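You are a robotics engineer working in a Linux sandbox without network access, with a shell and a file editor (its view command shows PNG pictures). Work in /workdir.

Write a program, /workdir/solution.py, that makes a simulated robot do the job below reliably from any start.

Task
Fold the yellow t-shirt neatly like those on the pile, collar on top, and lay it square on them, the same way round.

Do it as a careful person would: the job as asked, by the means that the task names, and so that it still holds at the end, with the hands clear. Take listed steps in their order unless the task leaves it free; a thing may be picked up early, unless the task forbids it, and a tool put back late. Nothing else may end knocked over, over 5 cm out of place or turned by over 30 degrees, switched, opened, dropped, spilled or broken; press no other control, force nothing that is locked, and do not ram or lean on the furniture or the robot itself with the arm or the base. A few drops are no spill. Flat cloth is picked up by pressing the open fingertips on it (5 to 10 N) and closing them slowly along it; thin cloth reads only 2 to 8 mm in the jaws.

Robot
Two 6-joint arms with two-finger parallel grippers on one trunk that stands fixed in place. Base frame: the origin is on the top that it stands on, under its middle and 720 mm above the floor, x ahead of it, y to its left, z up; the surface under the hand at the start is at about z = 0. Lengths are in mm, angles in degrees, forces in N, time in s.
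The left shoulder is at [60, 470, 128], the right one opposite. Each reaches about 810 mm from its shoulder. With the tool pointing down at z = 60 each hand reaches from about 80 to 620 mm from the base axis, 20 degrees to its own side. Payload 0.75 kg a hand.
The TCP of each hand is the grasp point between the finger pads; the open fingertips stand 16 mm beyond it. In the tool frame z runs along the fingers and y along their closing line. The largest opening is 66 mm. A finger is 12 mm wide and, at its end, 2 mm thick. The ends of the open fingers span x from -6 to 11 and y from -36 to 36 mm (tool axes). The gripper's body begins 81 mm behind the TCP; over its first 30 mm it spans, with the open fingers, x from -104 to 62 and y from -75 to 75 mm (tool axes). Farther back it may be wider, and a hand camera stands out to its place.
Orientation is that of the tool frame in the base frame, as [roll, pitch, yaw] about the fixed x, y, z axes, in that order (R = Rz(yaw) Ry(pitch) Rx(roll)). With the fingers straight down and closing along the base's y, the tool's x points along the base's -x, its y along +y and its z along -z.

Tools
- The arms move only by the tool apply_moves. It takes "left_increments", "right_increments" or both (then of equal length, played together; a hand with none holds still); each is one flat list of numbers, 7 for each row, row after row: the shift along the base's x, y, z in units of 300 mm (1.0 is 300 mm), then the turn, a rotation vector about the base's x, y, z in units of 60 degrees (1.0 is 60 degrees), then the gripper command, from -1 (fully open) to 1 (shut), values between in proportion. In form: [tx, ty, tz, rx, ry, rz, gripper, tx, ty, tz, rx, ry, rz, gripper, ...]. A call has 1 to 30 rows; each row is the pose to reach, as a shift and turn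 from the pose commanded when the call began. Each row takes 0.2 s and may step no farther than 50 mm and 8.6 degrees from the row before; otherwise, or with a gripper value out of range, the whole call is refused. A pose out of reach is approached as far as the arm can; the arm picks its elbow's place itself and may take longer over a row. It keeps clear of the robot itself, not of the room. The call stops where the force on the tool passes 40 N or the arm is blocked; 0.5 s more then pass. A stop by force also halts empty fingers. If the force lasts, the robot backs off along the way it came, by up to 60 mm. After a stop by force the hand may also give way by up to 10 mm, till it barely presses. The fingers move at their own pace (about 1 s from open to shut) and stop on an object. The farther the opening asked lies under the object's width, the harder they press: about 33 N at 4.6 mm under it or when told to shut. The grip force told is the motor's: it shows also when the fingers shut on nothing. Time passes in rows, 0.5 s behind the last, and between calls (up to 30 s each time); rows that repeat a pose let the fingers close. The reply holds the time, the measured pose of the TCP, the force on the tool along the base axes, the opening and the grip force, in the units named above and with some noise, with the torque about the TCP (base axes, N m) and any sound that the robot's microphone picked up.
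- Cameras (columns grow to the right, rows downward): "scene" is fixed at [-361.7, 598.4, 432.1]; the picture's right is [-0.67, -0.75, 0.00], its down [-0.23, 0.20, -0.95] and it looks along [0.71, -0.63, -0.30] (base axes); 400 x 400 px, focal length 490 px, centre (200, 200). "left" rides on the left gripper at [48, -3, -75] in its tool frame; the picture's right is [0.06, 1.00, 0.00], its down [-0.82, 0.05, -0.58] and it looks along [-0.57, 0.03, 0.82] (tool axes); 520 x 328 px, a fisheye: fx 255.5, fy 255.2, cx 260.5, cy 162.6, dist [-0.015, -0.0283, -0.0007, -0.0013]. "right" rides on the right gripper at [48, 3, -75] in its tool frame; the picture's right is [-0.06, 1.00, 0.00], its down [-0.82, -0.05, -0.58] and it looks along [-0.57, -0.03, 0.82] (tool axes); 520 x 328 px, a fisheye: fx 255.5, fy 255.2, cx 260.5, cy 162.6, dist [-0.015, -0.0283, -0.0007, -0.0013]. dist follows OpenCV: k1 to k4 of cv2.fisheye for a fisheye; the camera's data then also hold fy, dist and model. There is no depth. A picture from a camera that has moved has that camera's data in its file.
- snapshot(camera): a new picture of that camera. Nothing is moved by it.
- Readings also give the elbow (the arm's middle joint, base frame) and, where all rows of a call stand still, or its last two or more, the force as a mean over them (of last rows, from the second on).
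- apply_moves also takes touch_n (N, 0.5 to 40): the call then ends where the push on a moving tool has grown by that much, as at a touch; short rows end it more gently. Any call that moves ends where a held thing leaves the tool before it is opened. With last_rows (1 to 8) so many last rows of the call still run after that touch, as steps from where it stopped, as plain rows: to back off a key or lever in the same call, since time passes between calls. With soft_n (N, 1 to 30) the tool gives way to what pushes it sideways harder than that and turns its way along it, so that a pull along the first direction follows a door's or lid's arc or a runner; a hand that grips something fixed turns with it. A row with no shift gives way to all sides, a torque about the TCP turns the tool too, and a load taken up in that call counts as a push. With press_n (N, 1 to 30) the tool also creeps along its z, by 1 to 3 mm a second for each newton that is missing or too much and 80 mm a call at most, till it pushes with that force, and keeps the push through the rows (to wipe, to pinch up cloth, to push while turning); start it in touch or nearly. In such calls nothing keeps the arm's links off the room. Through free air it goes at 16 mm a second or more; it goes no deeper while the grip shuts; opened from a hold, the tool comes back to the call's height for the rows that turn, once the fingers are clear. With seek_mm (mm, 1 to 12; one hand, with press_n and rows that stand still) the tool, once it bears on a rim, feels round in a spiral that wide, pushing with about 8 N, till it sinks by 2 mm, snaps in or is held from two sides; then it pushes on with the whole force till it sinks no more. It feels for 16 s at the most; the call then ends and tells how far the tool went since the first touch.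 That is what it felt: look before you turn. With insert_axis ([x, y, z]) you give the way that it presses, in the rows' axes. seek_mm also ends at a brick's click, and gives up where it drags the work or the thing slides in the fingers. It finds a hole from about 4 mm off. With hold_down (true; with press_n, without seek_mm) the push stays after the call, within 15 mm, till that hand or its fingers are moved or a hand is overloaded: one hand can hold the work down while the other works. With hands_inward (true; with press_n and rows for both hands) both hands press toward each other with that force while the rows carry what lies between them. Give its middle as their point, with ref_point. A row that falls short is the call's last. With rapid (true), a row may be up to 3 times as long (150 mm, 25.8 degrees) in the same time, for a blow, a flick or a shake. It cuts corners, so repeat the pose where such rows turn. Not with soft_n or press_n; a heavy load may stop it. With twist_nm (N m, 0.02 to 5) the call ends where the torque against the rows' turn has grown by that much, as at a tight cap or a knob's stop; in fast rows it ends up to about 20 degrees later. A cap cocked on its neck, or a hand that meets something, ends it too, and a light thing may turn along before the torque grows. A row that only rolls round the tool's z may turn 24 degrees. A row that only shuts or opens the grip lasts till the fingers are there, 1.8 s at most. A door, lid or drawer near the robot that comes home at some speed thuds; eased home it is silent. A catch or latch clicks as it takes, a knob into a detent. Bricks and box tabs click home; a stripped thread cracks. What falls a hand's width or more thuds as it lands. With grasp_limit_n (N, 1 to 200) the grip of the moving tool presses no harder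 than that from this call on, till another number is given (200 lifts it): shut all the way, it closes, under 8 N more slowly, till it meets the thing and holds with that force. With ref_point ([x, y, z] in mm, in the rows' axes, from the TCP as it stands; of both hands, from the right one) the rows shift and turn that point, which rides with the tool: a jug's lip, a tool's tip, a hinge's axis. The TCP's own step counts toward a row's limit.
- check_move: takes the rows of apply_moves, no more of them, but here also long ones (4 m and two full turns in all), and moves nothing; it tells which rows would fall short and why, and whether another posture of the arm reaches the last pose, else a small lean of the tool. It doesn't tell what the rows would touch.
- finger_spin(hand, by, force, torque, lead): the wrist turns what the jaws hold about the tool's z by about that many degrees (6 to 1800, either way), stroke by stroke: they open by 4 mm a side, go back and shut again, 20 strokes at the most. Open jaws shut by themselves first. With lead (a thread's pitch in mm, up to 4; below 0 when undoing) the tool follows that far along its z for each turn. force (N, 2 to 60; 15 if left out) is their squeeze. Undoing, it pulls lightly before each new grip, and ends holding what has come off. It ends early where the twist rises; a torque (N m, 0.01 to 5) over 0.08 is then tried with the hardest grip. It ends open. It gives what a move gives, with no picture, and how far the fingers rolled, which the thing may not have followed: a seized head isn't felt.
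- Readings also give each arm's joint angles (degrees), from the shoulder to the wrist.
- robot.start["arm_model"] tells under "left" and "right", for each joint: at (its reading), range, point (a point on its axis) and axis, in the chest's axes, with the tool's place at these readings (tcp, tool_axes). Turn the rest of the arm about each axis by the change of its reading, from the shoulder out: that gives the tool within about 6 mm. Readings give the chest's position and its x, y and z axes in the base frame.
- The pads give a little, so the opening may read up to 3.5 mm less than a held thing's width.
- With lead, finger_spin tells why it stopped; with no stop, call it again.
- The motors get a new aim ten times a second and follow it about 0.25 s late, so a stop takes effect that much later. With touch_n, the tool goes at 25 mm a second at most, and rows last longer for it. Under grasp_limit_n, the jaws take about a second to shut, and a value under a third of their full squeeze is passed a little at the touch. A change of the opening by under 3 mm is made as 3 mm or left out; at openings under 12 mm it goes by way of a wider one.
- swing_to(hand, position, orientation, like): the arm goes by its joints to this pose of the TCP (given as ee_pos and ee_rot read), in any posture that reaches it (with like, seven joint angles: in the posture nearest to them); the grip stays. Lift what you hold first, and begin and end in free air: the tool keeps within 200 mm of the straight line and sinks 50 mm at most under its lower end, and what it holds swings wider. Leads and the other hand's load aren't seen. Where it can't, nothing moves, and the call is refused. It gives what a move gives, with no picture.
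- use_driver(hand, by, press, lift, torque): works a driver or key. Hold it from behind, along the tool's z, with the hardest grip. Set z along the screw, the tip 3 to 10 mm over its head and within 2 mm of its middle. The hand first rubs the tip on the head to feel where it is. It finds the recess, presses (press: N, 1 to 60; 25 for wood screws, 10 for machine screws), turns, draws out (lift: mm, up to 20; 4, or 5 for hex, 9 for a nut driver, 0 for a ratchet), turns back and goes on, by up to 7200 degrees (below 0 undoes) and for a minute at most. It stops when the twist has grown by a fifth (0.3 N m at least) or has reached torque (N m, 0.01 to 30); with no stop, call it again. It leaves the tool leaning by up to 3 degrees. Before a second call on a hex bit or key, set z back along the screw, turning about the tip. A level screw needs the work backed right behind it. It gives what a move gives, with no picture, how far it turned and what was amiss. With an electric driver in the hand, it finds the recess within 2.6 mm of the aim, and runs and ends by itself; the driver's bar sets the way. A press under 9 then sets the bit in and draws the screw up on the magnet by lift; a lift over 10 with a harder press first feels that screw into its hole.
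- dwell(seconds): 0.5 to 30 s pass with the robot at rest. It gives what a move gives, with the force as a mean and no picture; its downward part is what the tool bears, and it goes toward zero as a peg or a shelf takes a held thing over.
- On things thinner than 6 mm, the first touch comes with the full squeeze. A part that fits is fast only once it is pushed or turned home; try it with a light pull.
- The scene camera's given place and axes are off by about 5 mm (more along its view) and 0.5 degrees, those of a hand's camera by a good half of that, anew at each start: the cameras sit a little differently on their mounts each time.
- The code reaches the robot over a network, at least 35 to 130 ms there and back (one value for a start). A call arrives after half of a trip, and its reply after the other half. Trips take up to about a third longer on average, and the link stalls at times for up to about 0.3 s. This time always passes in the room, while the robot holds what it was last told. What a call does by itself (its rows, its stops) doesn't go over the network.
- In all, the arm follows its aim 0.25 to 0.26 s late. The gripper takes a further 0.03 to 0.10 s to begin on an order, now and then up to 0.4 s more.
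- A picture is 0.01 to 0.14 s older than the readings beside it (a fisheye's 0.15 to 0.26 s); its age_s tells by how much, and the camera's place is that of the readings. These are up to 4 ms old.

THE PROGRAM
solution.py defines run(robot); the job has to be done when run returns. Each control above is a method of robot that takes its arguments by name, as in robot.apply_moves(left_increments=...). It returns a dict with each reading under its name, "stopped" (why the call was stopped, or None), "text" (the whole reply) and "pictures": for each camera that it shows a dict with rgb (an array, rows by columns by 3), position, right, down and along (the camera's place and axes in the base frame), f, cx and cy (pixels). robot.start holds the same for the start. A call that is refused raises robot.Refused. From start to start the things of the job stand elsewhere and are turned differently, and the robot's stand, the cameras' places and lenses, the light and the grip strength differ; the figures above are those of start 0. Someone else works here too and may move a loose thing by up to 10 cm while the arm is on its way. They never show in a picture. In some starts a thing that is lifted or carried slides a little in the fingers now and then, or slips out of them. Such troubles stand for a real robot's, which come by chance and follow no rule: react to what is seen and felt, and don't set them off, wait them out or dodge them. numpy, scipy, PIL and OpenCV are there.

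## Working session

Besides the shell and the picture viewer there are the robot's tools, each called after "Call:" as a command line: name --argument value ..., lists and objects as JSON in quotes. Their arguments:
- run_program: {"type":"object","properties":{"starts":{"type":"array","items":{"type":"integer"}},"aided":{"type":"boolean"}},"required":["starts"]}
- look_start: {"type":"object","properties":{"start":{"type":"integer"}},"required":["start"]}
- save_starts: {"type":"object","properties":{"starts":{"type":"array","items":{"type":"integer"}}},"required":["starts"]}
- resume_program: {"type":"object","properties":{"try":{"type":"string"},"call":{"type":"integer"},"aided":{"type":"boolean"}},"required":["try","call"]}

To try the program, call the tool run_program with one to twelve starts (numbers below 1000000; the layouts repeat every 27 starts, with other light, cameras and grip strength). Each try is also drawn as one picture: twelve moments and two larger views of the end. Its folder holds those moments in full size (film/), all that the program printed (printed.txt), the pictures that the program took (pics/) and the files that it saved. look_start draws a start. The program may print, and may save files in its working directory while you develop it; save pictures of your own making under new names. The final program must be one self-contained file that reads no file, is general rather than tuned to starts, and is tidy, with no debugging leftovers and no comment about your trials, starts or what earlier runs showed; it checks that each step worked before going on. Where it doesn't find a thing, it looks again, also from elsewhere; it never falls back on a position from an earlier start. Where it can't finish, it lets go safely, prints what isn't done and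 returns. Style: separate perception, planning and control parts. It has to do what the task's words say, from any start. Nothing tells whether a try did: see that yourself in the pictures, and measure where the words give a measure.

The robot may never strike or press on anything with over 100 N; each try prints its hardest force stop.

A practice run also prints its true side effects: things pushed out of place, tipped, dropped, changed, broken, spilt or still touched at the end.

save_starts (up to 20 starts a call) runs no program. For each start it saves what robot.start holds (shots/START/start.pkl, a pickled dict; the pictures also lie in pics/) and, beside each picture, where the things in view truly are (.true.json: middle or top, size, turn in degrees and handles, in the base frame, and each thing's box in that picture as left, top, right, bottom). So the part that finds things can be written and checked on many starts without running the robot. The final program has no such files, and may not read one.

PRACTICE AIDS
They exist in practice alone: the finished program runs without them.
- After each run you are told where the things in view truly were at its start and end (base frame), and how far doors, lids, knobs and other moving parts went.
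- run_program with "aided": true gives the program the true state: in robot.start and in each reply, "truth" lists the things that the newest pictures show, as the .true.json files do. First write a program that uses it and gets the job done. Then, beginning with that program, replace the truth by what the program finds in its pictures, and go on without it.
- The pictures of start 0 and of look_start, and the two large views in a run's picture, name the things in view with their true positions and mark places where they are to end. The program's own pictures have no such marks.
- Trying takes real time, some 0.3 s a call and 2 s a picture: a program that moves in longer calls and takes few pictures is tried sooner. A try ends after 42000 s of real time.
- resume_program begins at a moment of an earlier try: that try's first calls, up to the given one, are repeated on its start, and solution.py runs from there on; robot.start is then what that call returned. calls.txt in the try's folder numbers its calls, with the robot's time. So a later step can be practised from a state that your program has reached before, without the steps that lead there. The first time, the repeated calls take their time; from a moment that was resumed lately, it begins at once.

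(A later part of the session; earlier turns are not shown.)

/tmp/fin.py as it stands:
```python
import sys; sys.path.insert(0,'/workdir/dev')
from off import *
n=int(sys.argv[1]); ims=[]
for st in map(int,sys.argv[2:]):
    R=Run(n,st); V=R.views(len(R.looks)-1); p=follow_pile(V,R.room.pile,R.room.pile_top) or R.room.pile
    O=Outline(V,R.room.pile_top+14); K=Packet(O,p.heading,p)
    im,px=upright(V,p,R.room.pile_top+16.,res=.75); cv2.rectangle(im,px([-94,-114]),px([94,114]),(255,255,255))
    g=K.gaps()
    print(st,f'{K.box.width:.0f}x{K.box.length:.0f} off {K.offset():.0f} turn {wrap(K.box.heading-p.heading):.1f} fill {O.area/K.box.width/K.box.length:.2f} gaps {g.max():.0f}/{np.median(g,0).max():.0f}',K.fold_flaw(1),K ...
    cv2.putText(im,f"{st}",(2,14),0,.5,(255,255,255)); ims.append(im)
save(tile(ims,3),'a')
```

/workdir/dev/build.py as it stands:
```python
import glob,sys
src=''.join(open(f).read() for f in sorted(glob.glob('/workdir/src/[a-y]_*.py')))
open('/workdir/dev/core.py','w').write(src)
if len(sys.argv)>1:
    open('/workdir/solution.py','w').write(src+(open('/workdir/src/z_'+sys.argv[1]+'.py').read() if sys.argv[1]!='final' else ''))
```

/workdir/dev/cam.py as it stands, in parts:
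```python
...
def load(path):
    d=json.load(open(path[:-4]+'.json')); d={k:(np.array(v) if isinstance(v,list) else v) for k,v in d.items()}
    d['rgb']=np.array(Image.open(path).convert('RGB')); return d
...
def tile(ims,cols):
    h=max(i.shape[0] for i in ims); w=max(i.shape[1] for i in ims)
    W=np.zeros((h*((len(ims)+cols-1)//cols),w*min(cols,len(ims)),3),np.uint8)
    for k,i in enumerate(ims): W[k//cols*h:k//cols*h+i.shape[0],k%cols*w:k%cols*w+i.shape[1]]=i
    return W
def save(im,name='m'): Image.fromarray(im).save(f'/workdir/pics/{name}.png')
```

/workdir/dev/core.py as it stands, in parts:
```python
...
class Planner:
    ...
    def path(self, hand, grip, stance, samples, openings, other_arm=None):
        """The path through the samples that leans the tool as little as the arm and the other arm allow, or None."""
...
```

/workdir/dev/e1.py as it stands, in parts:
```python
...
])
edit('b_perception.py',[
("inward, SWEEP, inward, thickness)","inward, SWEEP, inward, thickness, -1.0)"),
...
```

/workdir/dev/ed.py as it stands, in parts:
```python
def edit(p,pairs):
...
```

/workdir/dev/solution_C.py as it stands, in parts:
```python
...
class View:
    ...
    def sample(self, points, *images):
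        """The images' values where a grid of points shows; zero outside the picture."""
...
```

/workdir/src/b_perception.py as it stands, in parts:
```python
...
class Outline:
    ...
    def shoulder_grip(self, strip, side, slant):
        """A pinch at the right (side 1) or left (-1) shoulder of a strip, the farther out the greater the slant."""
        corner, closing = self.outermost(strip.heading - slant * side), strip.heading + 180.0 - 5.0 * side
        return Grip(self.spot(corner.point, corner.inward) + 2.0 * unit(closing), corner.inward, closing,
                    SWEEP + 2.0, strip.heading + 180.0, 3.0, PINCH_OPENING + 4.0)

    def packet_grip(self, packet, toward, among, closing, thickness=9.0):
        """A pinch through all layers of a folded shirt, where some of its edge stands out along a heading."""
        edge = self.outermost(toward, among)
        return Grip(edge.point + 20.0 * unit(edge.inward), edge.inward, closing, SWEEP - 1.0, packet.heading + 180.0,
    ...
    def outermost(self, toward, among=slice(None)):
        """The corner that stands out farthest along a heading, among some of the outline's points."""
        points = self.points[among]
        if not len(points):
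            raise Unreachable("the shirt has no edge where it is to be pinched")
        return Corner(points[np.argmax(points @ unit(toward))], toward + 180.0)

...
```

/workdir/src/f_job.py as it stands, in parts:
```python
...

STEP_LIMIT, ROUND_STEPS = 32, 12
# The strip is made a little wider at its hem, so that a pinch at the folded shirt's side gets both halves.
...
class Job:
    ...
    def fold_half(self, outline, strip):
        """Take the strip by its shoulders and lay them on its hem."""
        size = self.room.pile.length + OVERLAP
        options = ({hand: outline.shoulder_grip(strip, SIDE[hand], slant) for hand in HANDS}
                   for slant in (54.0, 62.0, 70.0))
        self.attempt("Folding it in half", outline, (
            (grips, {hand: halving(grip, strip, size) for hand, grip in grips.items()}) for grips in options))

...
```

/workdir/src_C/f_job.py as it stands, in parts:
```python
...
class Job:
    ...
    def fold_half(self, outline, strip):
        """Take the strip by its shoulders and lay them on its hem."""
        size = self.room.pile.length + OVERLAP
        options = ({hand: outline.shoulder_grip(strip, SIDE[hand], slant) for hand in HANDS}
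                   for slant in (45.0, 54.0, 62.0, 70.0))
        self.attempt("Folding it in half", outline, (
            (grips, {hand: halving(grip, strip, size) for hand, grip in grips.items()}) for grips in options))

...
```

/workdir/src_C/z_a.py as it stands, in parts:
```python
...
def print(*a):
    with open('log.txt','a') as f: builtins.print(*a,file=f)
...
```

View /workdir/pics/a.png

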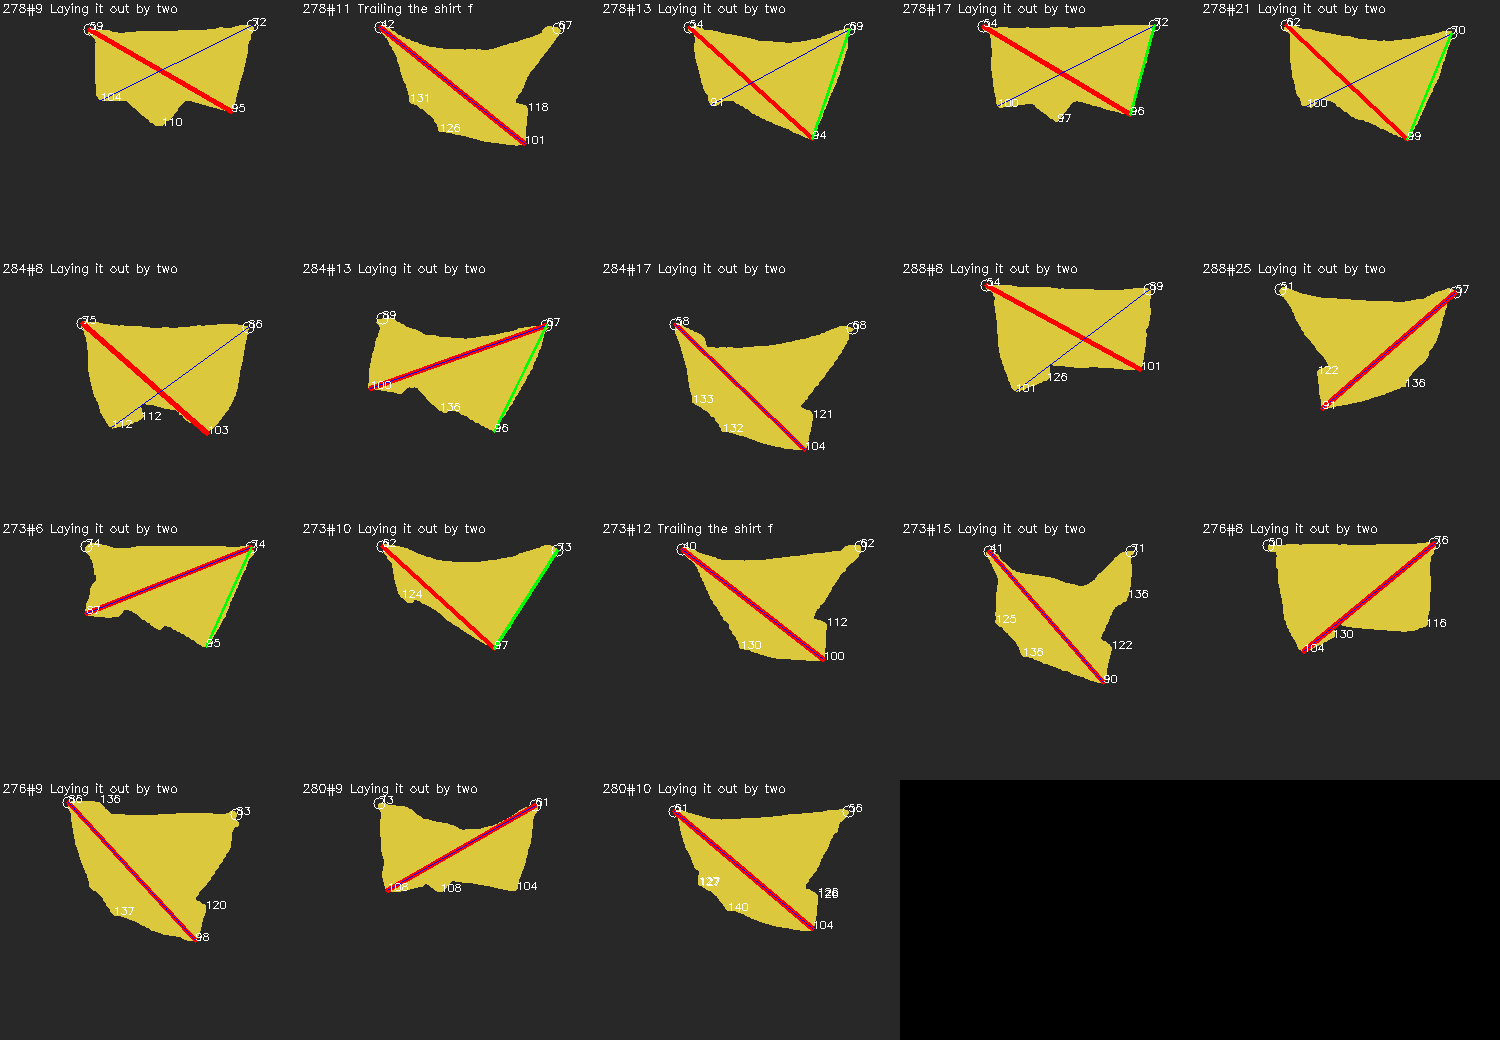

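```bash
cd /workdir/dev; cat > /tmp/ed6.py <<'E'
import sys; sys.path.insert(0,'/workdir/dev')
from ed import edit
edit('b_perception.py',[
('''the farther out the greater the slant."""
        corner, closing = self.outermost(strip.heading - slant * side), strip.heading + 180.0 - 5.0 * side
''','''the farther out the greater the slant.

        The right flap lies under the left one, so the pinch on that side keeps nearer to the edge to catch it.
        """
        edgewise = 10.0 if side > 0 else 0.0
        corner = self.outermost(strip.heading - (slant + edgewise) * side)
        closing = strip.heading + 180.0 - (15.0 - edgewise) * side
''')])
edit('f_job.py',[("for slant in (54.0, 62.0, 70.0))","for slant in (45.0, 54.0, 62.0, 70.0))")])
E
python3 /tmp/ed6.py; python3 build.py; grep -n "clearance .* margin" *.py | cut -c1-330 | head -3; export OMP_NUM_THREADS=1; (python3 dry.py 3 > /tmp/dA.txt 2>&1 & python3 dry.py 21 > /tmp/dB.txt 2>&1; wait); grep -h "fold_half\|lay_on\|!!\|DONE\|Setback\|Error" /tmp/dA.txt /tmp/dB.txt | cut -c1-170
```

```text
sim.py:51:        if worst<0 or mg<-3: print(f'   !! t={s.t:.1f} clearance {worst:.0f} margin {mg:.0f}')
3 fold_half cpu 1.8 sim 20.0 awake 11.4  l [355. 273.] skew 0 lean 3/23/13 top 205 r [204. 214.] skew 9 lean 42/49/25 top 205
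   !! t=228.5 clearance -1 margin 4
3 lay_on_pile cpu 6.6 sim 18.8 awake 10.6  l [436.  40.] skew -1 lean 11/39/30 top 197 r [306. -11.] skew 3 lean 43/43/26 top 197
DONE None
21 fold_half cpu 1.7 sim 20.4 awake 11.6  l [393. 260.] skew 0 lean 3/33/21 top 205 r [239. 210.] skew 9 lean 42/48/24 top 205
   !! t=279.5 clearance -2 margin 19
21 lay_on_pile cpu 7.8 sim 19.2 awake 10.2  l [459.  25.] skew -2 lean 23/44/44 top 196 r [326. -22.] skew -2 lean 23/36/29 top 196
   !! t=286.1 clearance -2 margin 12
DONE None
```

```bash
cd /workdir; sed -i 's/^STEP_LIMIT, ROUND_STEPS = 32, 12/STEP_LIMIT, ROUND_STEPS = 31, 11/' src/f_job.py; python3 dev/build.py final; python3 -m pyflakes solution.py 2>&1 | head -5; python3 -c "
import ast;ast.parse(open('solution.py').read())
import random
rest=[l for l in range(27) if l not in (2,7,9,15,17)]
print(sorted(297+l for l in [2,7,9,15,17]+random.sample(rest,5)))"; awk 'length>120' solution.py | wc -l; diff dev/solution_C.py solution.py | cut -c1-130; cp solution.py dev/solution_D.py
```

```text
python3.13: No module named pyflakes
[298, 299, 301, 304, 306, 309, 312, 314, 315, 323]
0
477,478c477,483
<         """A pinch at the right (side 1) or left (-1) shoulder of a strip, the farther out the greater the slant."""
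<         corner, closing = self.outermost(strip.heading - slant * side), strip.heading + 180.0 - 15.0 * side
---
>         """A pinch at the right (side 1) or left (-1) shoulder of a strip, the farther out the greater the slant.
> 
>         The right flap lies under the left one, so the pinch on that side keeps nearer to the edge to catch it.
>         """
>         edgewise = 10.0 if side > 0 else 0.0
>         corner = self.outermost(strip.heading - (slant + edgewise) * side)
>         closing = strip.heading + 180.0 - (15.0 - edgewise) * side
741c746
<         return not ((points[:, 0] < 30.0 - SLEEVE[0]) & (points[:, 1] > 0.0)).any()
---
>         return not ((points[:, 0] < 60.0 - SLEEVE[0]) & (points[:, 1] > 0.0)).any()
778a784,789
> def plain_edge(outline, start, end, bulge):
>     """Whether the outline runs between two of its points without a notch, and bulges no more than that."""
>     edge = outline.distance(np.linspace(start, end, 17)[2:-2])
>     return -bulge < edge.min() and edge.max() < 10.0
> 
> 
783,785c794,795
<         edge = outline.distance(np.linspace(anchor.point, corner.point, 17)[2:-2])
<         if (235.0 < length(chord) < 2 * HEM[0] and corner.angle < 108.0 and -20.0 < edge.min() and edge.max() < 10.0
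<                 and length(corner.point - held).min() > 150.0):
---
>         if (235.0 < length(chord) < 2 * HEM[0] and corner.angle < 108.0 and length(corner.point - held).min() > 150.0
>                 and plain_edge(outline, anchor.point, corner.point, 20.0)):
796c806
<     Blunt corners are mere folds.
---
>     Blunt corners are mere folds, and the end of a trailing hem would only twist the shirt.
804c814,815
<              and corner.angle < 121.0 and length(corner.point - held).min() > 150.0]
---
>              and corner.angle < 121.0 and length(corner.point - held).min() > 150.0
>              and not any(plain_edge(outline, point, corner.point, 40.0) for point in held[1:])]
1113a1125,1126
> # The folded shirt lands turned counterclockwise and to the left of where it is aimed.
> LANDING_TURN, LANDING_DRIFT = 3.5, 5.0
1226c1239,1240
<     forth = unit(room.pile.heading)
---
>     aim = room.pile._replace(heading=room.pile.heading - LANDING_TURN)
>     forth = unit(aim.heading)
1233,1234c1247,1248
<     aside = np.clip(spare(room.pile.place(spots["right"])), -12.0, 0.0)
<     ends = {hand: room.pile.place(spot + [aside, AHEAD]) for hand, spot in spots.items()}
---
>     aside = np.clip(spare(aim.place(spots["right"])), -12.0, LANDING_DRIFT)
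>     ends = {hand: aim.place(spot + [aside, AHEAD]) for hand, spot in spots.items()}
1483c1497
< STEP_LIMIT, ROUND_STEPS = 46, 13
---
> STEP_LIMIT, ROUND_STEPS = 31, 11
1673c1687
<             pair = self.lays < 3 and far_pair(outline, self.held)
---
>             pair = self.lays < 5 and far_pair(outline, self.held)
1676c1690
<             hem = self.lays < 6 and (spread_hem(outline) or trailing)
---
>             hem = self.lays < 7 and (spread_hem(outline) or trailing)
1678,1680c1692,1693
<             # Face up: drawn out by its far side, the shirt comes to lie so that it can be turned over.
<             hem, pair = None, [outline.outermost(frame.heading - turn) for turn in (75.0, 135.0)]
<             self.lays = 0
---
>             # Face up: trailed from its near sleeve, the shirt turns over.
>             return self.drag(outline, [outline.outermost(frame.heading + 75.0), *outline.corners()])
```

Call:
save_starts --starts '[298,299,301,304,306,309,312,314,315,323]'

```text
shots/298: start.pkl, pics/000_scene.true.json, pics/000_right.true.json, pics/000_left.true.json
shots/299: start.pkl, pics/000_scene.true.json, pics/000_right.true.json, pics/000_left.true.json
shots/301: start.pkl, pics/000_scene.true.json, pics/000_right.true.json, pics/000_left.true.json
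shots/304: start.pkl, pics/000_scene.true.json, pics/000_right.true.json, pics/000_left.true.json
shots/306: start.pkl, pics/000_scene.true.json, pics/000_right.true.json, pics/000_left.true.json
shots/309: start.pkl, pics/000_scene.true.json, pics/000_right.true.json, pics/000_left.true.json
shots/312: start.pkl, pics/000_scene.true.json, pics/000_right.true.json, pics/000_left.true.json
shots/314: start.pkl, pics/000_scene.true.json, pics/000_right.true.json, pics/000_left.true.json
shots/315: start.pkl, pics/000_scene.true.json, pics/000_right.true.json, pics/000_left.true.json
shots/323: start.pkl, pics/000_scene.true.json, pics/000_right.true.json, pics/000_left.true.json
```

Call:
run_program --starts '[298,299,301,304,306,309,312,314,315,323]'

```text
start 298: the program ran to its end; ended at 362 s after 222 calls; force stops 0; side effects: none; picture: runs/041_start298/film.png
truly, at the start (base frame, mm): yellow t-shirt middle [163.0, 173.0, 22.0], its own corners (two of the hem, then the upper outer ends) [[120.0, 137.0, 3.0], [166.0, 179.0, 2.0], [211.0, 121.0, 1.0], [92.0, 273.0, 2.0]], the middle of its top edge [199.0, 218.0, 2.0], 22% lying open; folded t-shirt middle [124.0, -203.0, 31.0], turned -59.0 degrees; folded t-shirt middle [127.0, -214.0, 10.0], turned -62.0 degrees
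truly, at the end (base frame, mm): yellow t-shirt middle [115.0, -211.0, 57.0], its own corners (two of the hem, then the upper outer ends) [[142.0, -140.0, 45.0], [204.0, -236.0, 50.0], [164.0, -228.0, 47.0], [97.0, -225.0, 47.0]], the middle of its top edge [226.0, -144.0, 46.0], 28% lying open; folded t-shirt middle [124.0, -203.0, 31.0], turned -59.0 degrees; folded t-shirt middle [127.0, -214.0, 10.0], turned -62.0 degrees
truly, parts that move: spice box lid flap turns from 90 (shut) to 0 (open) degrees: 0 at the start, 0 to 0 on the way, 0 at the end; spice box lid turns from 90 (shut) to 0 (open) degrees: 0 at the start, 0 to 0 on the way, 0 at the end; spice box left lid wing turns from 90 (shut) to 0 (open) degrees: 0 at the start, 0 to 0 on the way, 0 at the end; spice box back wall turns from 90 (shut) to 0 (open) degrees: -0 at the start, -0 to -0 on the way, -0 at the end; spice box left back ear turns from 90 (shut) to 0 (open) degrees: 0 at the start, 0 to 0 on the way, 0 at the end; spice box left side turns from 90 (shut) to 0 (open) degrees: -0 at the start, -0 to -0 on the way, -0 at the end
Trailing the shirt from a corner
Laying it out by two corners
Laying it out by its hem
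Folding in a side
Folding in a side
Folding it in half
Laying it on the pile
It measures 193 by 230 mm, and its edges lie within 9 mm of the pile's
The yellow t-shirt lies neatly folded on the pile.

start 299: the program ran to its end; ended at 341 s after 207 calls; force stops 0; side effects: none; picture: runs/041_start299/film.png
truly, at the start (base frame, mm): yellow t-shirt middle [189.0, 171.0, 22.0], its own corners (two of the hem, then the upper outer ends) [[139.0, 146.0, 3.0], [193.0, 177.0, 2.0], [224.0, 110.0, 1.0], [141.0, 284.0, 1.0]], the middle of its top edge [234.0, 207.0, 2.0], 22% lying open; folded t-shirt middle [171.0, -217.0, 31.0], turned -104.0 degrees; folded t-shirt middle [167.0, -226.0, 10.0], turned -106.0 degrees
truly, at the end (base frame, mm): yellow t-shirt middle [153.0, -220.0, 57.0], its own corners (two of the hem, then the upper outer ends) [[229.0, -174.0, 48.0], [197.0, -279.0, 48.0], [154.0, -272.0, 56.0], [185.0, -195.0, 47.0]], the middle of its top edge [275.0, -240.0, 43.0], 27% lying open; folded t-shirt middle [171.0, -217.0, 31.0], turned -104.0 degrees; folded t-shirt middle [167.0, -226.0, 10.0], turned -106.0 degrees
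truly, parts that move: spice box lid flap turns from 90 (shut) to 0 (open) degrees: 0 at the start, 0 to 0 on the way, 0 at the end; spice box lid turns from 90 (shut) to 0 (open) degrees: 0 at the start, 0 to 0 on the way, 0 at the end; spice box left lid wing turns from 90 (shut) to 0 (open) degrees: 0 at the start, 0 to 0 on the way, 0 at the end; spice box back wall turns from 90 (shut) to 0 (open) degrees: -0 at the start, -0 to -0 on the way, -0 at the end
Trailing the shirt from a corner
Laying it out by two corners
Laying it out by its hem
Folding in a side
Folding in a side
Folding it in half
Laying it on the pile
It measures 183 by 231 mm, and its edges lie within 7 mm of the pile's
The yellow t-shirt lies neatly folded on the pile.

start 301: the program ran to its end; ended at 348 s after 211 calls; force stops 0; side effects: none; picture: runs/041_start301/film.png
truly, at the start (base frame, mm): yellow t-shirt middle [167.0, -18.0, 22.0], its own corners (two of the hem, then the upper outer ends) [[121.0, -49.0, 3.0], [171.0, -11.0, 2.0], [210.0, -74.0, 1.0], [105.0, 88.0, 2.0]], the middle of its top edge [207.0, 24.0, 2.0], 22% lying open; folded t-shirt middle [136.0, -240.0, 31.0], turned -89.0 degrees; folded t-shirt middle [135.0, -249.0, 10.0], turned -91.0 degrees
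truly, at the end (base frame, mm): yellow t-shirt middle [129.0, -251.0, 58.0], its own corners (two of the hem, then the upper outer ends) [[199.0, -183.0, 43.0], [198.0, -303.0, 45.0], [139.0, -284.0, 46.0], [152.0, -260.0, 50.0]], the middle of its top edge [251.0, -231.0, 42.0], 28% lying open; folded t-shirt middle [136.0, -240.0, 31.0], turned -88.0 degrees; folded t-shirt middle [135.0, -248.0, 10.0], turned -91.0 degrees
Trailing the shirt from a corner
Laying it out by two corners
Laying it out by its hem
Folding in a side
Folding in a side
Folding it in half
Laying it on the pile
It measures 198 by 225 mm, and its edges lie within 17 mm of the pile's
The yellow t-shirt lies neatly folded on the pile.

start 304: the program ran to its end; ended at 337 s after 197 calls; force stops 0; side effects: none; picture: runs/041_start304/film.png
truly, at the start (base frame, mm): yellow t-shirt middle [223.0, 11.0, 22.0], its own corners (two of the hem, then the upper outer ends) [[172.0, -11.0, 3.0], [228.0, 16.0, 2.0], [254.0, -53.0, 1.0], [183.0, 127.0, 2.0]], the middle of its top edge [270.0, 44.0, 2.0], 22% lying open; folded t-shirt middle [96.0, -243.0, 31.0], turned -93.0 degrees; folded t-shirt middle [94.0, -254.0, 10.0], turned -96.0 degrees
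truly, at the end (base frame, mm): yellow t-shirt middle [83.0, -244.0, 58.0], its own corners (two of the hem, then the upper outer ends) [[150.0, -196.0, 45.0], [137.0, -304.0, 52.0], [89.0, -274.0, 54.0], [132.0, -209.0, 46.0]], the middle of its top edge [201.0, -240.0, 43.0], 26% lying open; folded t-shirt middle [96.0, -241.0, 31.0], turned -93.0 degrees; folded t-shirt middle [94.0, -253.0, 10.0], turned -96.0 degrees
Trailing the shirt from a corner
Laying it out by two corners
Laying it out by its hem
Folding in a side
Folding in a side
Folding it in half
Laying it on the pile
It measures 185 by 222 mm, and its edges lie within 6 mm of the pile's
The yellow t-shirt lies neatly folded on the pile.

start 306: the program ran to its end; ended at 959 s after 546 calls; force stops 0; side effects: none; picture: runs/041_start306/film.png
truly, at the start (base frame, mm): yellow t-shirt middle [170.0, 194.0, 22.0], its own corners (two of the hem, then the upper outer ends) [[114.0, 193.0, 3.0], [176.0, 198.0, 2.0], [175.0, 124.0, 1.0], [175.0, 317.0, 1.0]], the middle of its top edge [226.0, 208.0, 2.0], 22% lying open; folded t-shirt middle [155.0, -223.0, 31.0], turned -101.0 degrees; folded t-shirt middle [151.0, -235.0, 10.0], turned -104.0 degrees
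truly, at the end (base frame, mm): yellow t-shirt middle [141.0, -222.0, 57.0], its own corners (two of the hem, then the upper outer ends) [[210.0, -179.0, 45.0], [178.0, -260.0, 50.0], [144.0, -292.0, 54.0], [153.0, -242.0, 49.0]], the middle of its top edge [267.0, -242.0, 43.0], 30% lying open; folded t-shirt middle [155.0, -221.0, 31.0], turned -101.0 degrees; folded t-shirt middle [152.0, -234.0, 10.0], turned -103.0 degrees
truly, parts that move: spice box lid turns from 90 (shut) to 0 (open) degrees: 0 at the start, 0 to 0 on the way, 0 at the end; spice box left lid wing turns from 90 (shut) to 0 (open) degrees: 0 at the start, 0 to 0 on the way, 0 at the end; spice box back wall turns from 90 (shut) to 0 (open) degrees: -0 at the start, -0 to -0 on the way, -0 at the end; spice box left back ear turns from 90 (shut) to 0 (open) degrees: 0 at the start, 0 to 0 on the way, 0 at the end
Trailing the shirt from a corner
Laying it out by two corners
Laying it out by its hem
Folding in a side
Folding in a side
Folding it in half
Starting again: the folded shirt is lumpy
Trailing the shirt from a corner
Laying it out by two corners
Laying it out by its hem
Laying it out by two corners
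Laying it out by its hem
Folding in a side
Folding in a side
Folding it in half
Starting again: the folded shirt is not square
Trailing the shirt from a corner
Laying it out by two corners
Laying it out by two corners
Laying it out by two corners
Laying it out by its hem
Folding in a side
Folding in a side
Folding it in half
Laying it on the pile
It measures 205 by 241 mm, and its edges lie within 16 mm of the pile's
The yellow t-shirt lies neatly folded on the pile.

start 309: the program ran to its end; ended at 349 s after 200 calls; force stops 0; side effects: none; picture: runs/041_start309/film.png
truly, at the start (base frame, mm): yellow t-shirt middle [182.0, 72.0, 22.0], its own corners (two of the hem, then the upper outer ends) [[136.0, 42.0, 3.0], [186.0, 78.0, 2.0], [224.0, 16.0, 1.0], [122.0, 179.0, 2.0]], the middle of its top edge [223.0, 114.0, 2.0], 22% lying open; folded t-shirt middle [153.0, -246.0, 31.0], turned -99.0 degrees; folded t-shirt middle [150.0, -260.0, 10.0], turned -102.0 degrees
truly, at the end (base frame, mm): yellow t-shirt middle [144.0, -249.0, 58.0], its own corners (two of the hem, then the upper outer ends) [[232.0, -208.0, 46.0], [190.0, -314.0, 45.0], [146.0, -327.0, 69.0], [177.0, -170.0, 49.0]], the middle of its top edge [258.0, -251.0, 43.0], 27% lying open; folded t-shirt middle [155.0, -248.0, 31.0], turned -99.0 degrees; folded t-shirt middle [152.0, -261.0, 10.0], turned -101.0 degrees
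Trailing the shirt from a corner
Laying it out by two corners
Laying it out by its hem
Folding in a side
Folding in a side
Folding it in half
Laying it on the pile
It measures 187 by 220 mm, and its edges lie within 8 mm of the pile's
The yellow t-shirt lies neatly folded on the pile.

start 312: the program ran to its end; ended at 421 s after 249 calls; force stops 0; side effects: none; picture: runs/041_start312/film.png
truly, at the start (base frame, mm): yellow t-shirt middle [131.0, 149.0, 22.0], its own corners (two of the hem, then the upper outer ends) [[76.0, 139.0, 3.0], [137.0, 153.0, 2.0], [148.0, 80.0, 1.0], [117.0, 271.0, 2.0]], the middle of its top edge [184.0, 171.0, 2.0], 22% lying open; folded t-shirt middle [180.0, -246.0, 31.0], turned -101.0 degrees; folded t-shirt middle [177.0, -257.0, 10.0], turned -104.0 degrees
truly, at the end (base frame, mm): yellow t-shirt middle [164.0, -244.0, 58.0], its own corners (two of the hem, then the upper outer ends) [[258.0, -209.0, 46.0], [184.0, -313.0, 50.0], [142.0, -336.0, 60.0], [186.0, -189.0, 58.0]], the middle of its top edge [295.0, -274.0, 44.0], 27% lying open; folded t-shirt middle [181.0, -245.0, 31.0], turned -101.0 degrees; folded t-shirt middle [177.0, -257.0, 10.0], turned -104.0 degrees
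truly, parts that move: spice box lid flap turns from 90 (shut) to 0 (open) degrees: 0 at the start, 0 to 0 on the way, 0 at the end; spice box right lid wing turns from 90 (shut) to 0 (open) degrees: 0 at the start, 0 to 0 on the way, 0 at the end; spice box lid turns from 90 (shut) to 0 (open) degrees: 0 at the start, 0 to 0 on the way, 0 at the end; spice box left lid wing turns from 90 (shut) to 0 (open) degrees: 0 at the start, 0 to 0 on the way, 0 at the end; spice box right back ear turns from 90 (shut) to 0 (open) degrees: 0 at the start, 0 to 0 on the way, 0 at the end; spice box back wall turns from 90 (shut) to 0 (open) degrees: -0 at the start, -0 to -0 on the way, -0 at the end; spice box left back ear turns from 90 (shut) to 0 (open) degrees: 0 at the start, 0 to 0 on the way, 0 at the end; spice box right side turns from 90 (shut) to 0 (open) degrees: -0 at the start, -0 to -0 on the way, -0 at the end
Trailing the shirt from a corner
Laying it out by two corners
Laying it out by its hem
Laying it out by two corners
Laying it out by its hem
Folding in a side
Folding in a side
Folding it in half
Laying it on the pile
It measures 185 by 230 mm, and its edges lie within 8 mm of the pile's
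The yellow t-shirt lies neatly folded on the pile.

start 314: the program ran to its end; ended at 923 s after 494 calls; force stops 0; side effects: none; picture: runs/041_start314/film.png
truly, at the start (base frame, mm): yellow t-shirt middle [133.0, 101.0, 22.0], its own corners (two of the hem, then the upper outer ends) [[80.0, 84.0, 3.0], [138.0, 106.0, 2.0], [158.0, 35.0, 1.0], [105.0, 221.0, 2.0]], the middle of its top edge [184.0, 129.0, 2.0], 22% lying open; folded t-shirt middle [59.0, -225.0, 31.0], turned -95.0 degrees
truly, at the end (base frame, mm): yellow t-shirt middle [42.0, -241.0, 59.0], its own corners (two of the hem, then the upper outer ends) [[127.0, -193.0, 54.0], [100.0, -308.0, 50.0], [32.0, -263.0, 61.0], [38.0, -134.0, 42.0]], the middle of its top edge [156.0, -247.0, 43.0], 27% lying open; folded t-shirt middle [59.0, -224.0, 31.0], turned -95.0 degrees; folded t-shirt middle [57.0, -237.0, 10.0], turned -97.0 degrees
truly, parts that move: spice box lid flap turns from 90 (shut) to 0 (open) degrees: 0 at the start, 0 to 0 on the way, 0 at the end; spice box lid turns from 90 (shut) to 0 (open) degrees: 0 at the start, 0 to 0 on the way, 0 at the end; spice box left lid wing turns from 90 (shut) to 0 (open) degrees: 0 at the start, 0 to 0 on the way, 0 at the end
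Trailing the shirt from a corner
Laying it out by two corners
Laying it out by its hem
Folding in a side
Folding in a side
Folding it in half
Starting again: the folded shirt measures 211 by 221 mm
Trailing the shirt from a corner
Laying it out by two corners
Laying it out by two corners
Laying it out by two corners
Laying it out by two corners
Laying it out by two corners
Laying it out by its hem
Trailing the shirt from a corner
Laying it out by two corners
Laying it out by two corners
Laying it out by its hem
Folding in a side
Folding in a side
Folding it in half
Laying it on the pile
It measures 212 by 219 mm, and its edges lie within 22 mm of the pile's
Not done: the yellow t-shirt is on the pile, but the folded shirt measures 212 by 219 mm.

start 315: the program ran to its end; ended at 648 s after 382 calls; force stops 0; side effects: none; picture: runs/041_start315/film.png
truly, at the start (base frame, mm): yellow t-shirt middle [205.0, 48.0, 22.0], its own corners (two of the hem, then the upper outer ends) [[150.0, 39.0, 3.0], [210.0, 52.0, 2.0], [220.0, -21.0, 1.0], [194.0, 170.0, 2.0]], the middle of its top edge [259.0, 69.0, 2.0], 22% lying open; folded t-shirt middle [132.0, -219.0, 31.0], turned -83.0 degrees; folded t-shirt middle [135.0, -223.0, 10.0], turned -85.0 degrees
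truly, at the end (base frame, mm): yellow t-shirt middle [123.0, -223.0, 56.0], its own corners (two of the hem, then the upper outer ends) [[204.0, -180.0, 46.0], [191.0, -258.0, 45.0], [155.0, -229.0, 48.0], [148.0, -247.0, 65.0]], the middle of its top edge [235.0, -198.0, 44.0], 27% lying open; folded t-shirt middle [133.0, -219.0, 31.0], turned -83.0 degrees; folded t-shirt middle [135.0, -223.0, 10.0], turned -85.0 degrees
Trailing the shirt from a corner
Laying it out by two corners
Laying it out by its hem
Folding in a side
Folding in a side
Folding it in half
Starting again: the folded shirt measures 209 by 219 mm
Trailing the shirt from a corner
Laying it out by two corners
Laying it out by two corners
Laying it out by two corners
Laying it out by its hem
Folding in a side
Folding in a side
Folding it in half
Laying it on the pile
It measures 194 by 216 mm, and its edges lie within 8 mm of the pile's
The yellow t-shirt lies neatly folded on the pile.

start 323: the program ran to its end; ended at 337 s after 210 calls; force stops 0; side effects: none; picture: runs/041_start323/film.png
truly, at the start (base frame, mm): yellow t-shirt middle [168.0, 104.0, 22.0], its own corners (two of the hem, then the upper outer ends) [[112.0, 101.0, 3.0], [174.0, 108.0, 2.0], [175.0, 34.0, 1.0], [170.0, 227.0, 2.0]], the middle of its top edge [223.0, 119.0, 2.0], 22% lying open; folded t-shirt middle [117.0, -207.0, 31.0], turned -61.0 degrees; folded t-shirt middle [120.0, -219.0, 10.0], turned -63.0 degrees
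truly, at the end (base frame, mm): yellow t-shirt middle [110.0, -214.0, 57.0], its own corners (two of the hem, then the upper outer ends) [[164.0, -147.0, 45.0], [185.0, -226.0, 45.0], [117.0, -202.0, 54.0], [103.0, -172.0, 52.0]], the middle of its top edge [214.0, -162.0, 43.0], 27% lying open; folded t-shirt middle [117.0, -207.0, 31.0], turned -61.0 degrees; folded t-shirt middle [120.0, -219.0, 10.0], turned -63.0 degrees
truly, parts that move: spice box lid flap turns from 90 (shut) to 0 (open) degrees: 0 at the start, 0 to 0 on the way, 0 at the end; spice box lid turns from 90 (shut) to 0 (open) degrees: 0 at the start, 0 to 0 on the way, 0 at the end; spice box left lid wing turns from 90 (shut) to 0 (open) degrees: 0 at the start, 0 to 0 on the way, 0 at the end; spice box back wall turns from 90 (shut) to 0 (open) degrees: -0 at the start, -0 to -0 on the way, -0 at the end; spice box left back ear turns from 90 (shut) to 0 (open) degrees: 0 at the start, 0 to 0 on the way, 0 at the end; spice box left side turns from 90 (shut) to 0 (open) degrees: -0 at the start, -0 to -0 on the way, -0 at the end
Trailing the shirt from a corner
Laying it out by two corners
Laying it out by its hem
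Folding in a side
Folding in a side
Folding it in half
Laying it on the pile
It measures 183 by 223 mm, and its edges lie within 6 mm of the pile's
The yellow t-shirt lies neatly folded on the pile.
```

```bash
cd /workdir/dev; export OMP_NUM_THREADS=1; sed "s/save(tile(ims,3),'a')/import pickle; pickle.dump(ims,open('\/tmp\/fin_%s.pkl'%sys.argv[2],'wb'))/" /tmp/fin.py > /tmp/fin2.py; (python3 /tmp/fin2.py 41 298 299 301 304 306 > /tmp/fA.txt 2>&1 & python3 /tmp/fin2.py 41 309 312 314 315 323 > /tmp/fB.txt 2>&1; wait); cat /tmp/fA.txt /tmp/fB.txt; python3 -c "
import pickle; from cam import tile,save
ims=pickle.load(open('/tmp/fin_298.pkl','rb'))+pickle.load(open('/tmp/fin_309.pkl','rb'))
save(tile(ims,4),'finD')"
```

```text
298 193x230 off 9 turn 0.3 fill 0.90 gaps 8/2 None None 10
299 183x230 off 8 turn 0.8 fill 0.92 gaps 7/1 None None 10
301 198x225 off 18 turn 1.5 fill 0.90 gaps 12/4 None None 10
304 185x222 off 6 turn 2.4 fill 0.90 gaps 12/4 None None 10
306 205x240 off 15 turn -4.2 fill 0.87 gaps 18/10 None None 10
309 187x221 off 9 turn 1.8 fill 0.91 gaps 7/4 None None 10
312 185x229 off 8 turn -0.8 fill 0.91 gaps 13/5 None None 10
314 212x219 off 23 turn 3.4 fill 0.85 gaps 29/12 the folded shirt measures 212 by 219 mm the shirt's edges do not lie over those of the pile 10
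315 194x216 off 8 turn -2.6 fill 0.92 gaps 10/5 None None 10
323 183x223 off 6 turn -1.9 fill 0.93 gaps 6/1 None None 10
```

View /workdir/pics/finD.png

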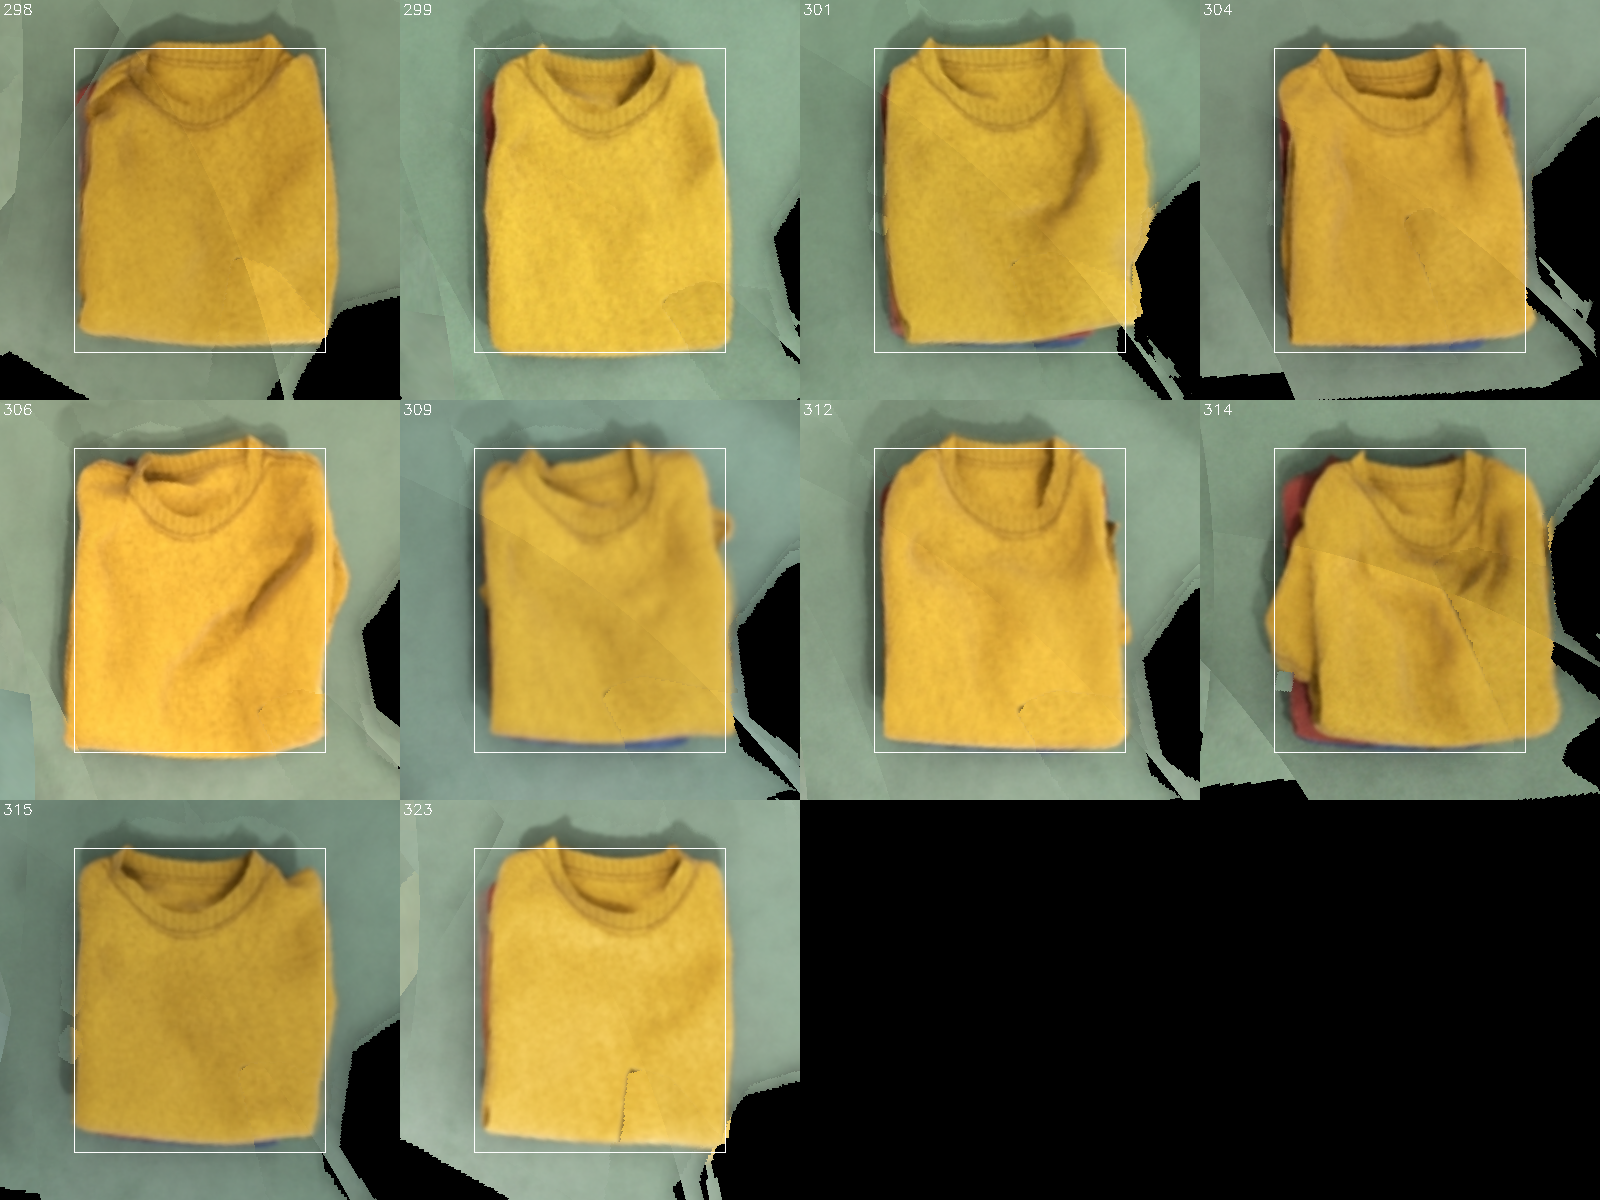

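```bash
cd /workdir; sed -i 's/^STEP_LIMIT, ROUND_STEPS = 31, 11/STEP_LIMIT, ROUND_STEPS = 55, 11/' src/f_job.py solution.py; diff dev/solution_D.py solution.py; python3 -c "import solution; print('imports', solution.STEP_LIMIT, callable(solution.run))"; grep -n "open(\|pickle\|truth\|imwrite" solution.py | head; grep -il "setback\|left the tool" runs/041_start*/printed.txt
```

```text
1497c1497
< STEP_LIMIT, ROUND_STEPS = 31, 11
---
> STEP_LIMIT, ROUND_STEPS = 55, 11
imports 55 True
```

View /workdir/runs/041_start306/film.png

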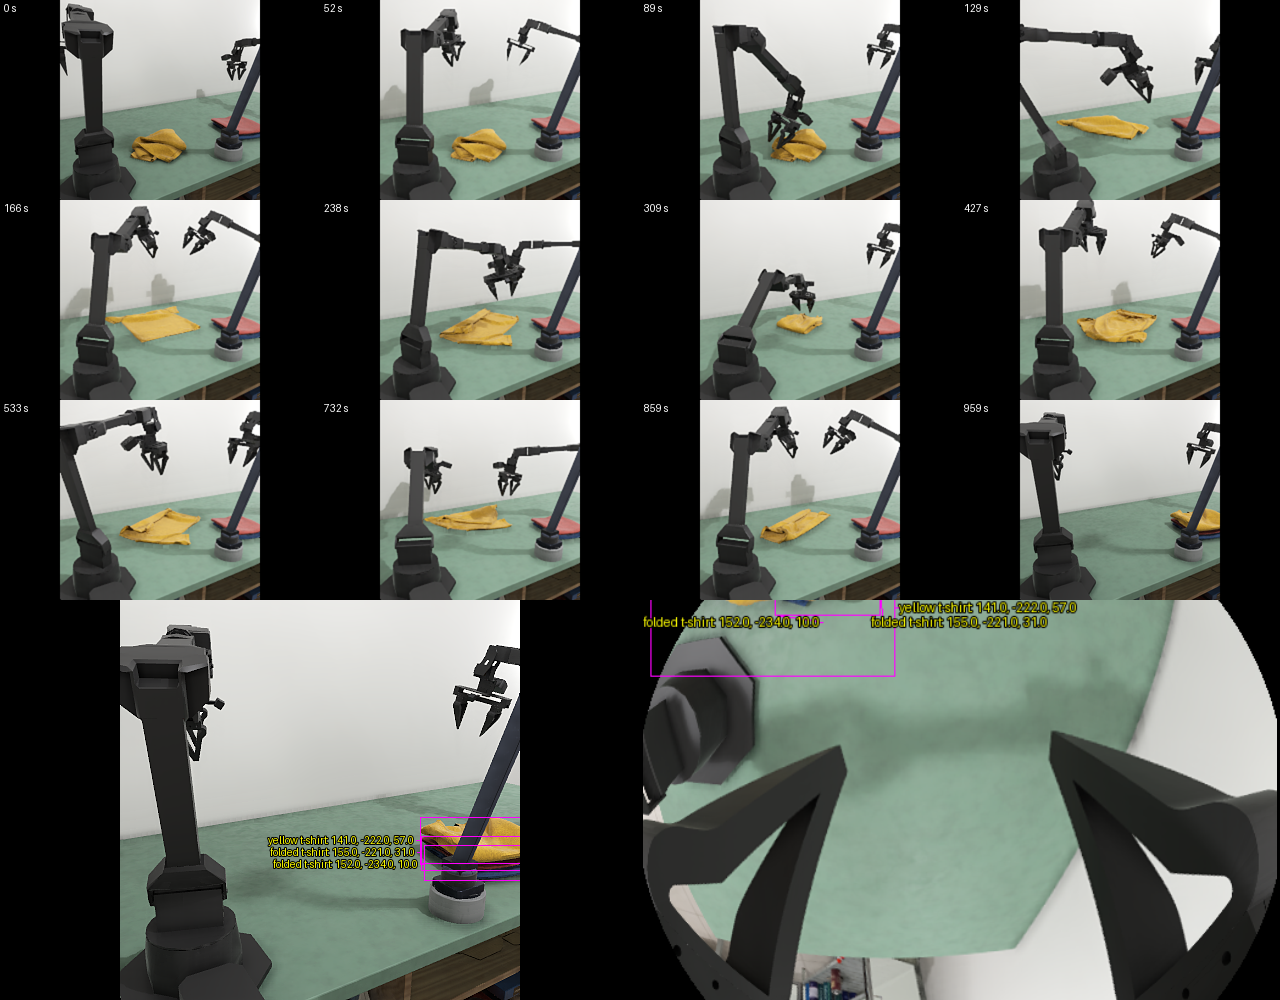

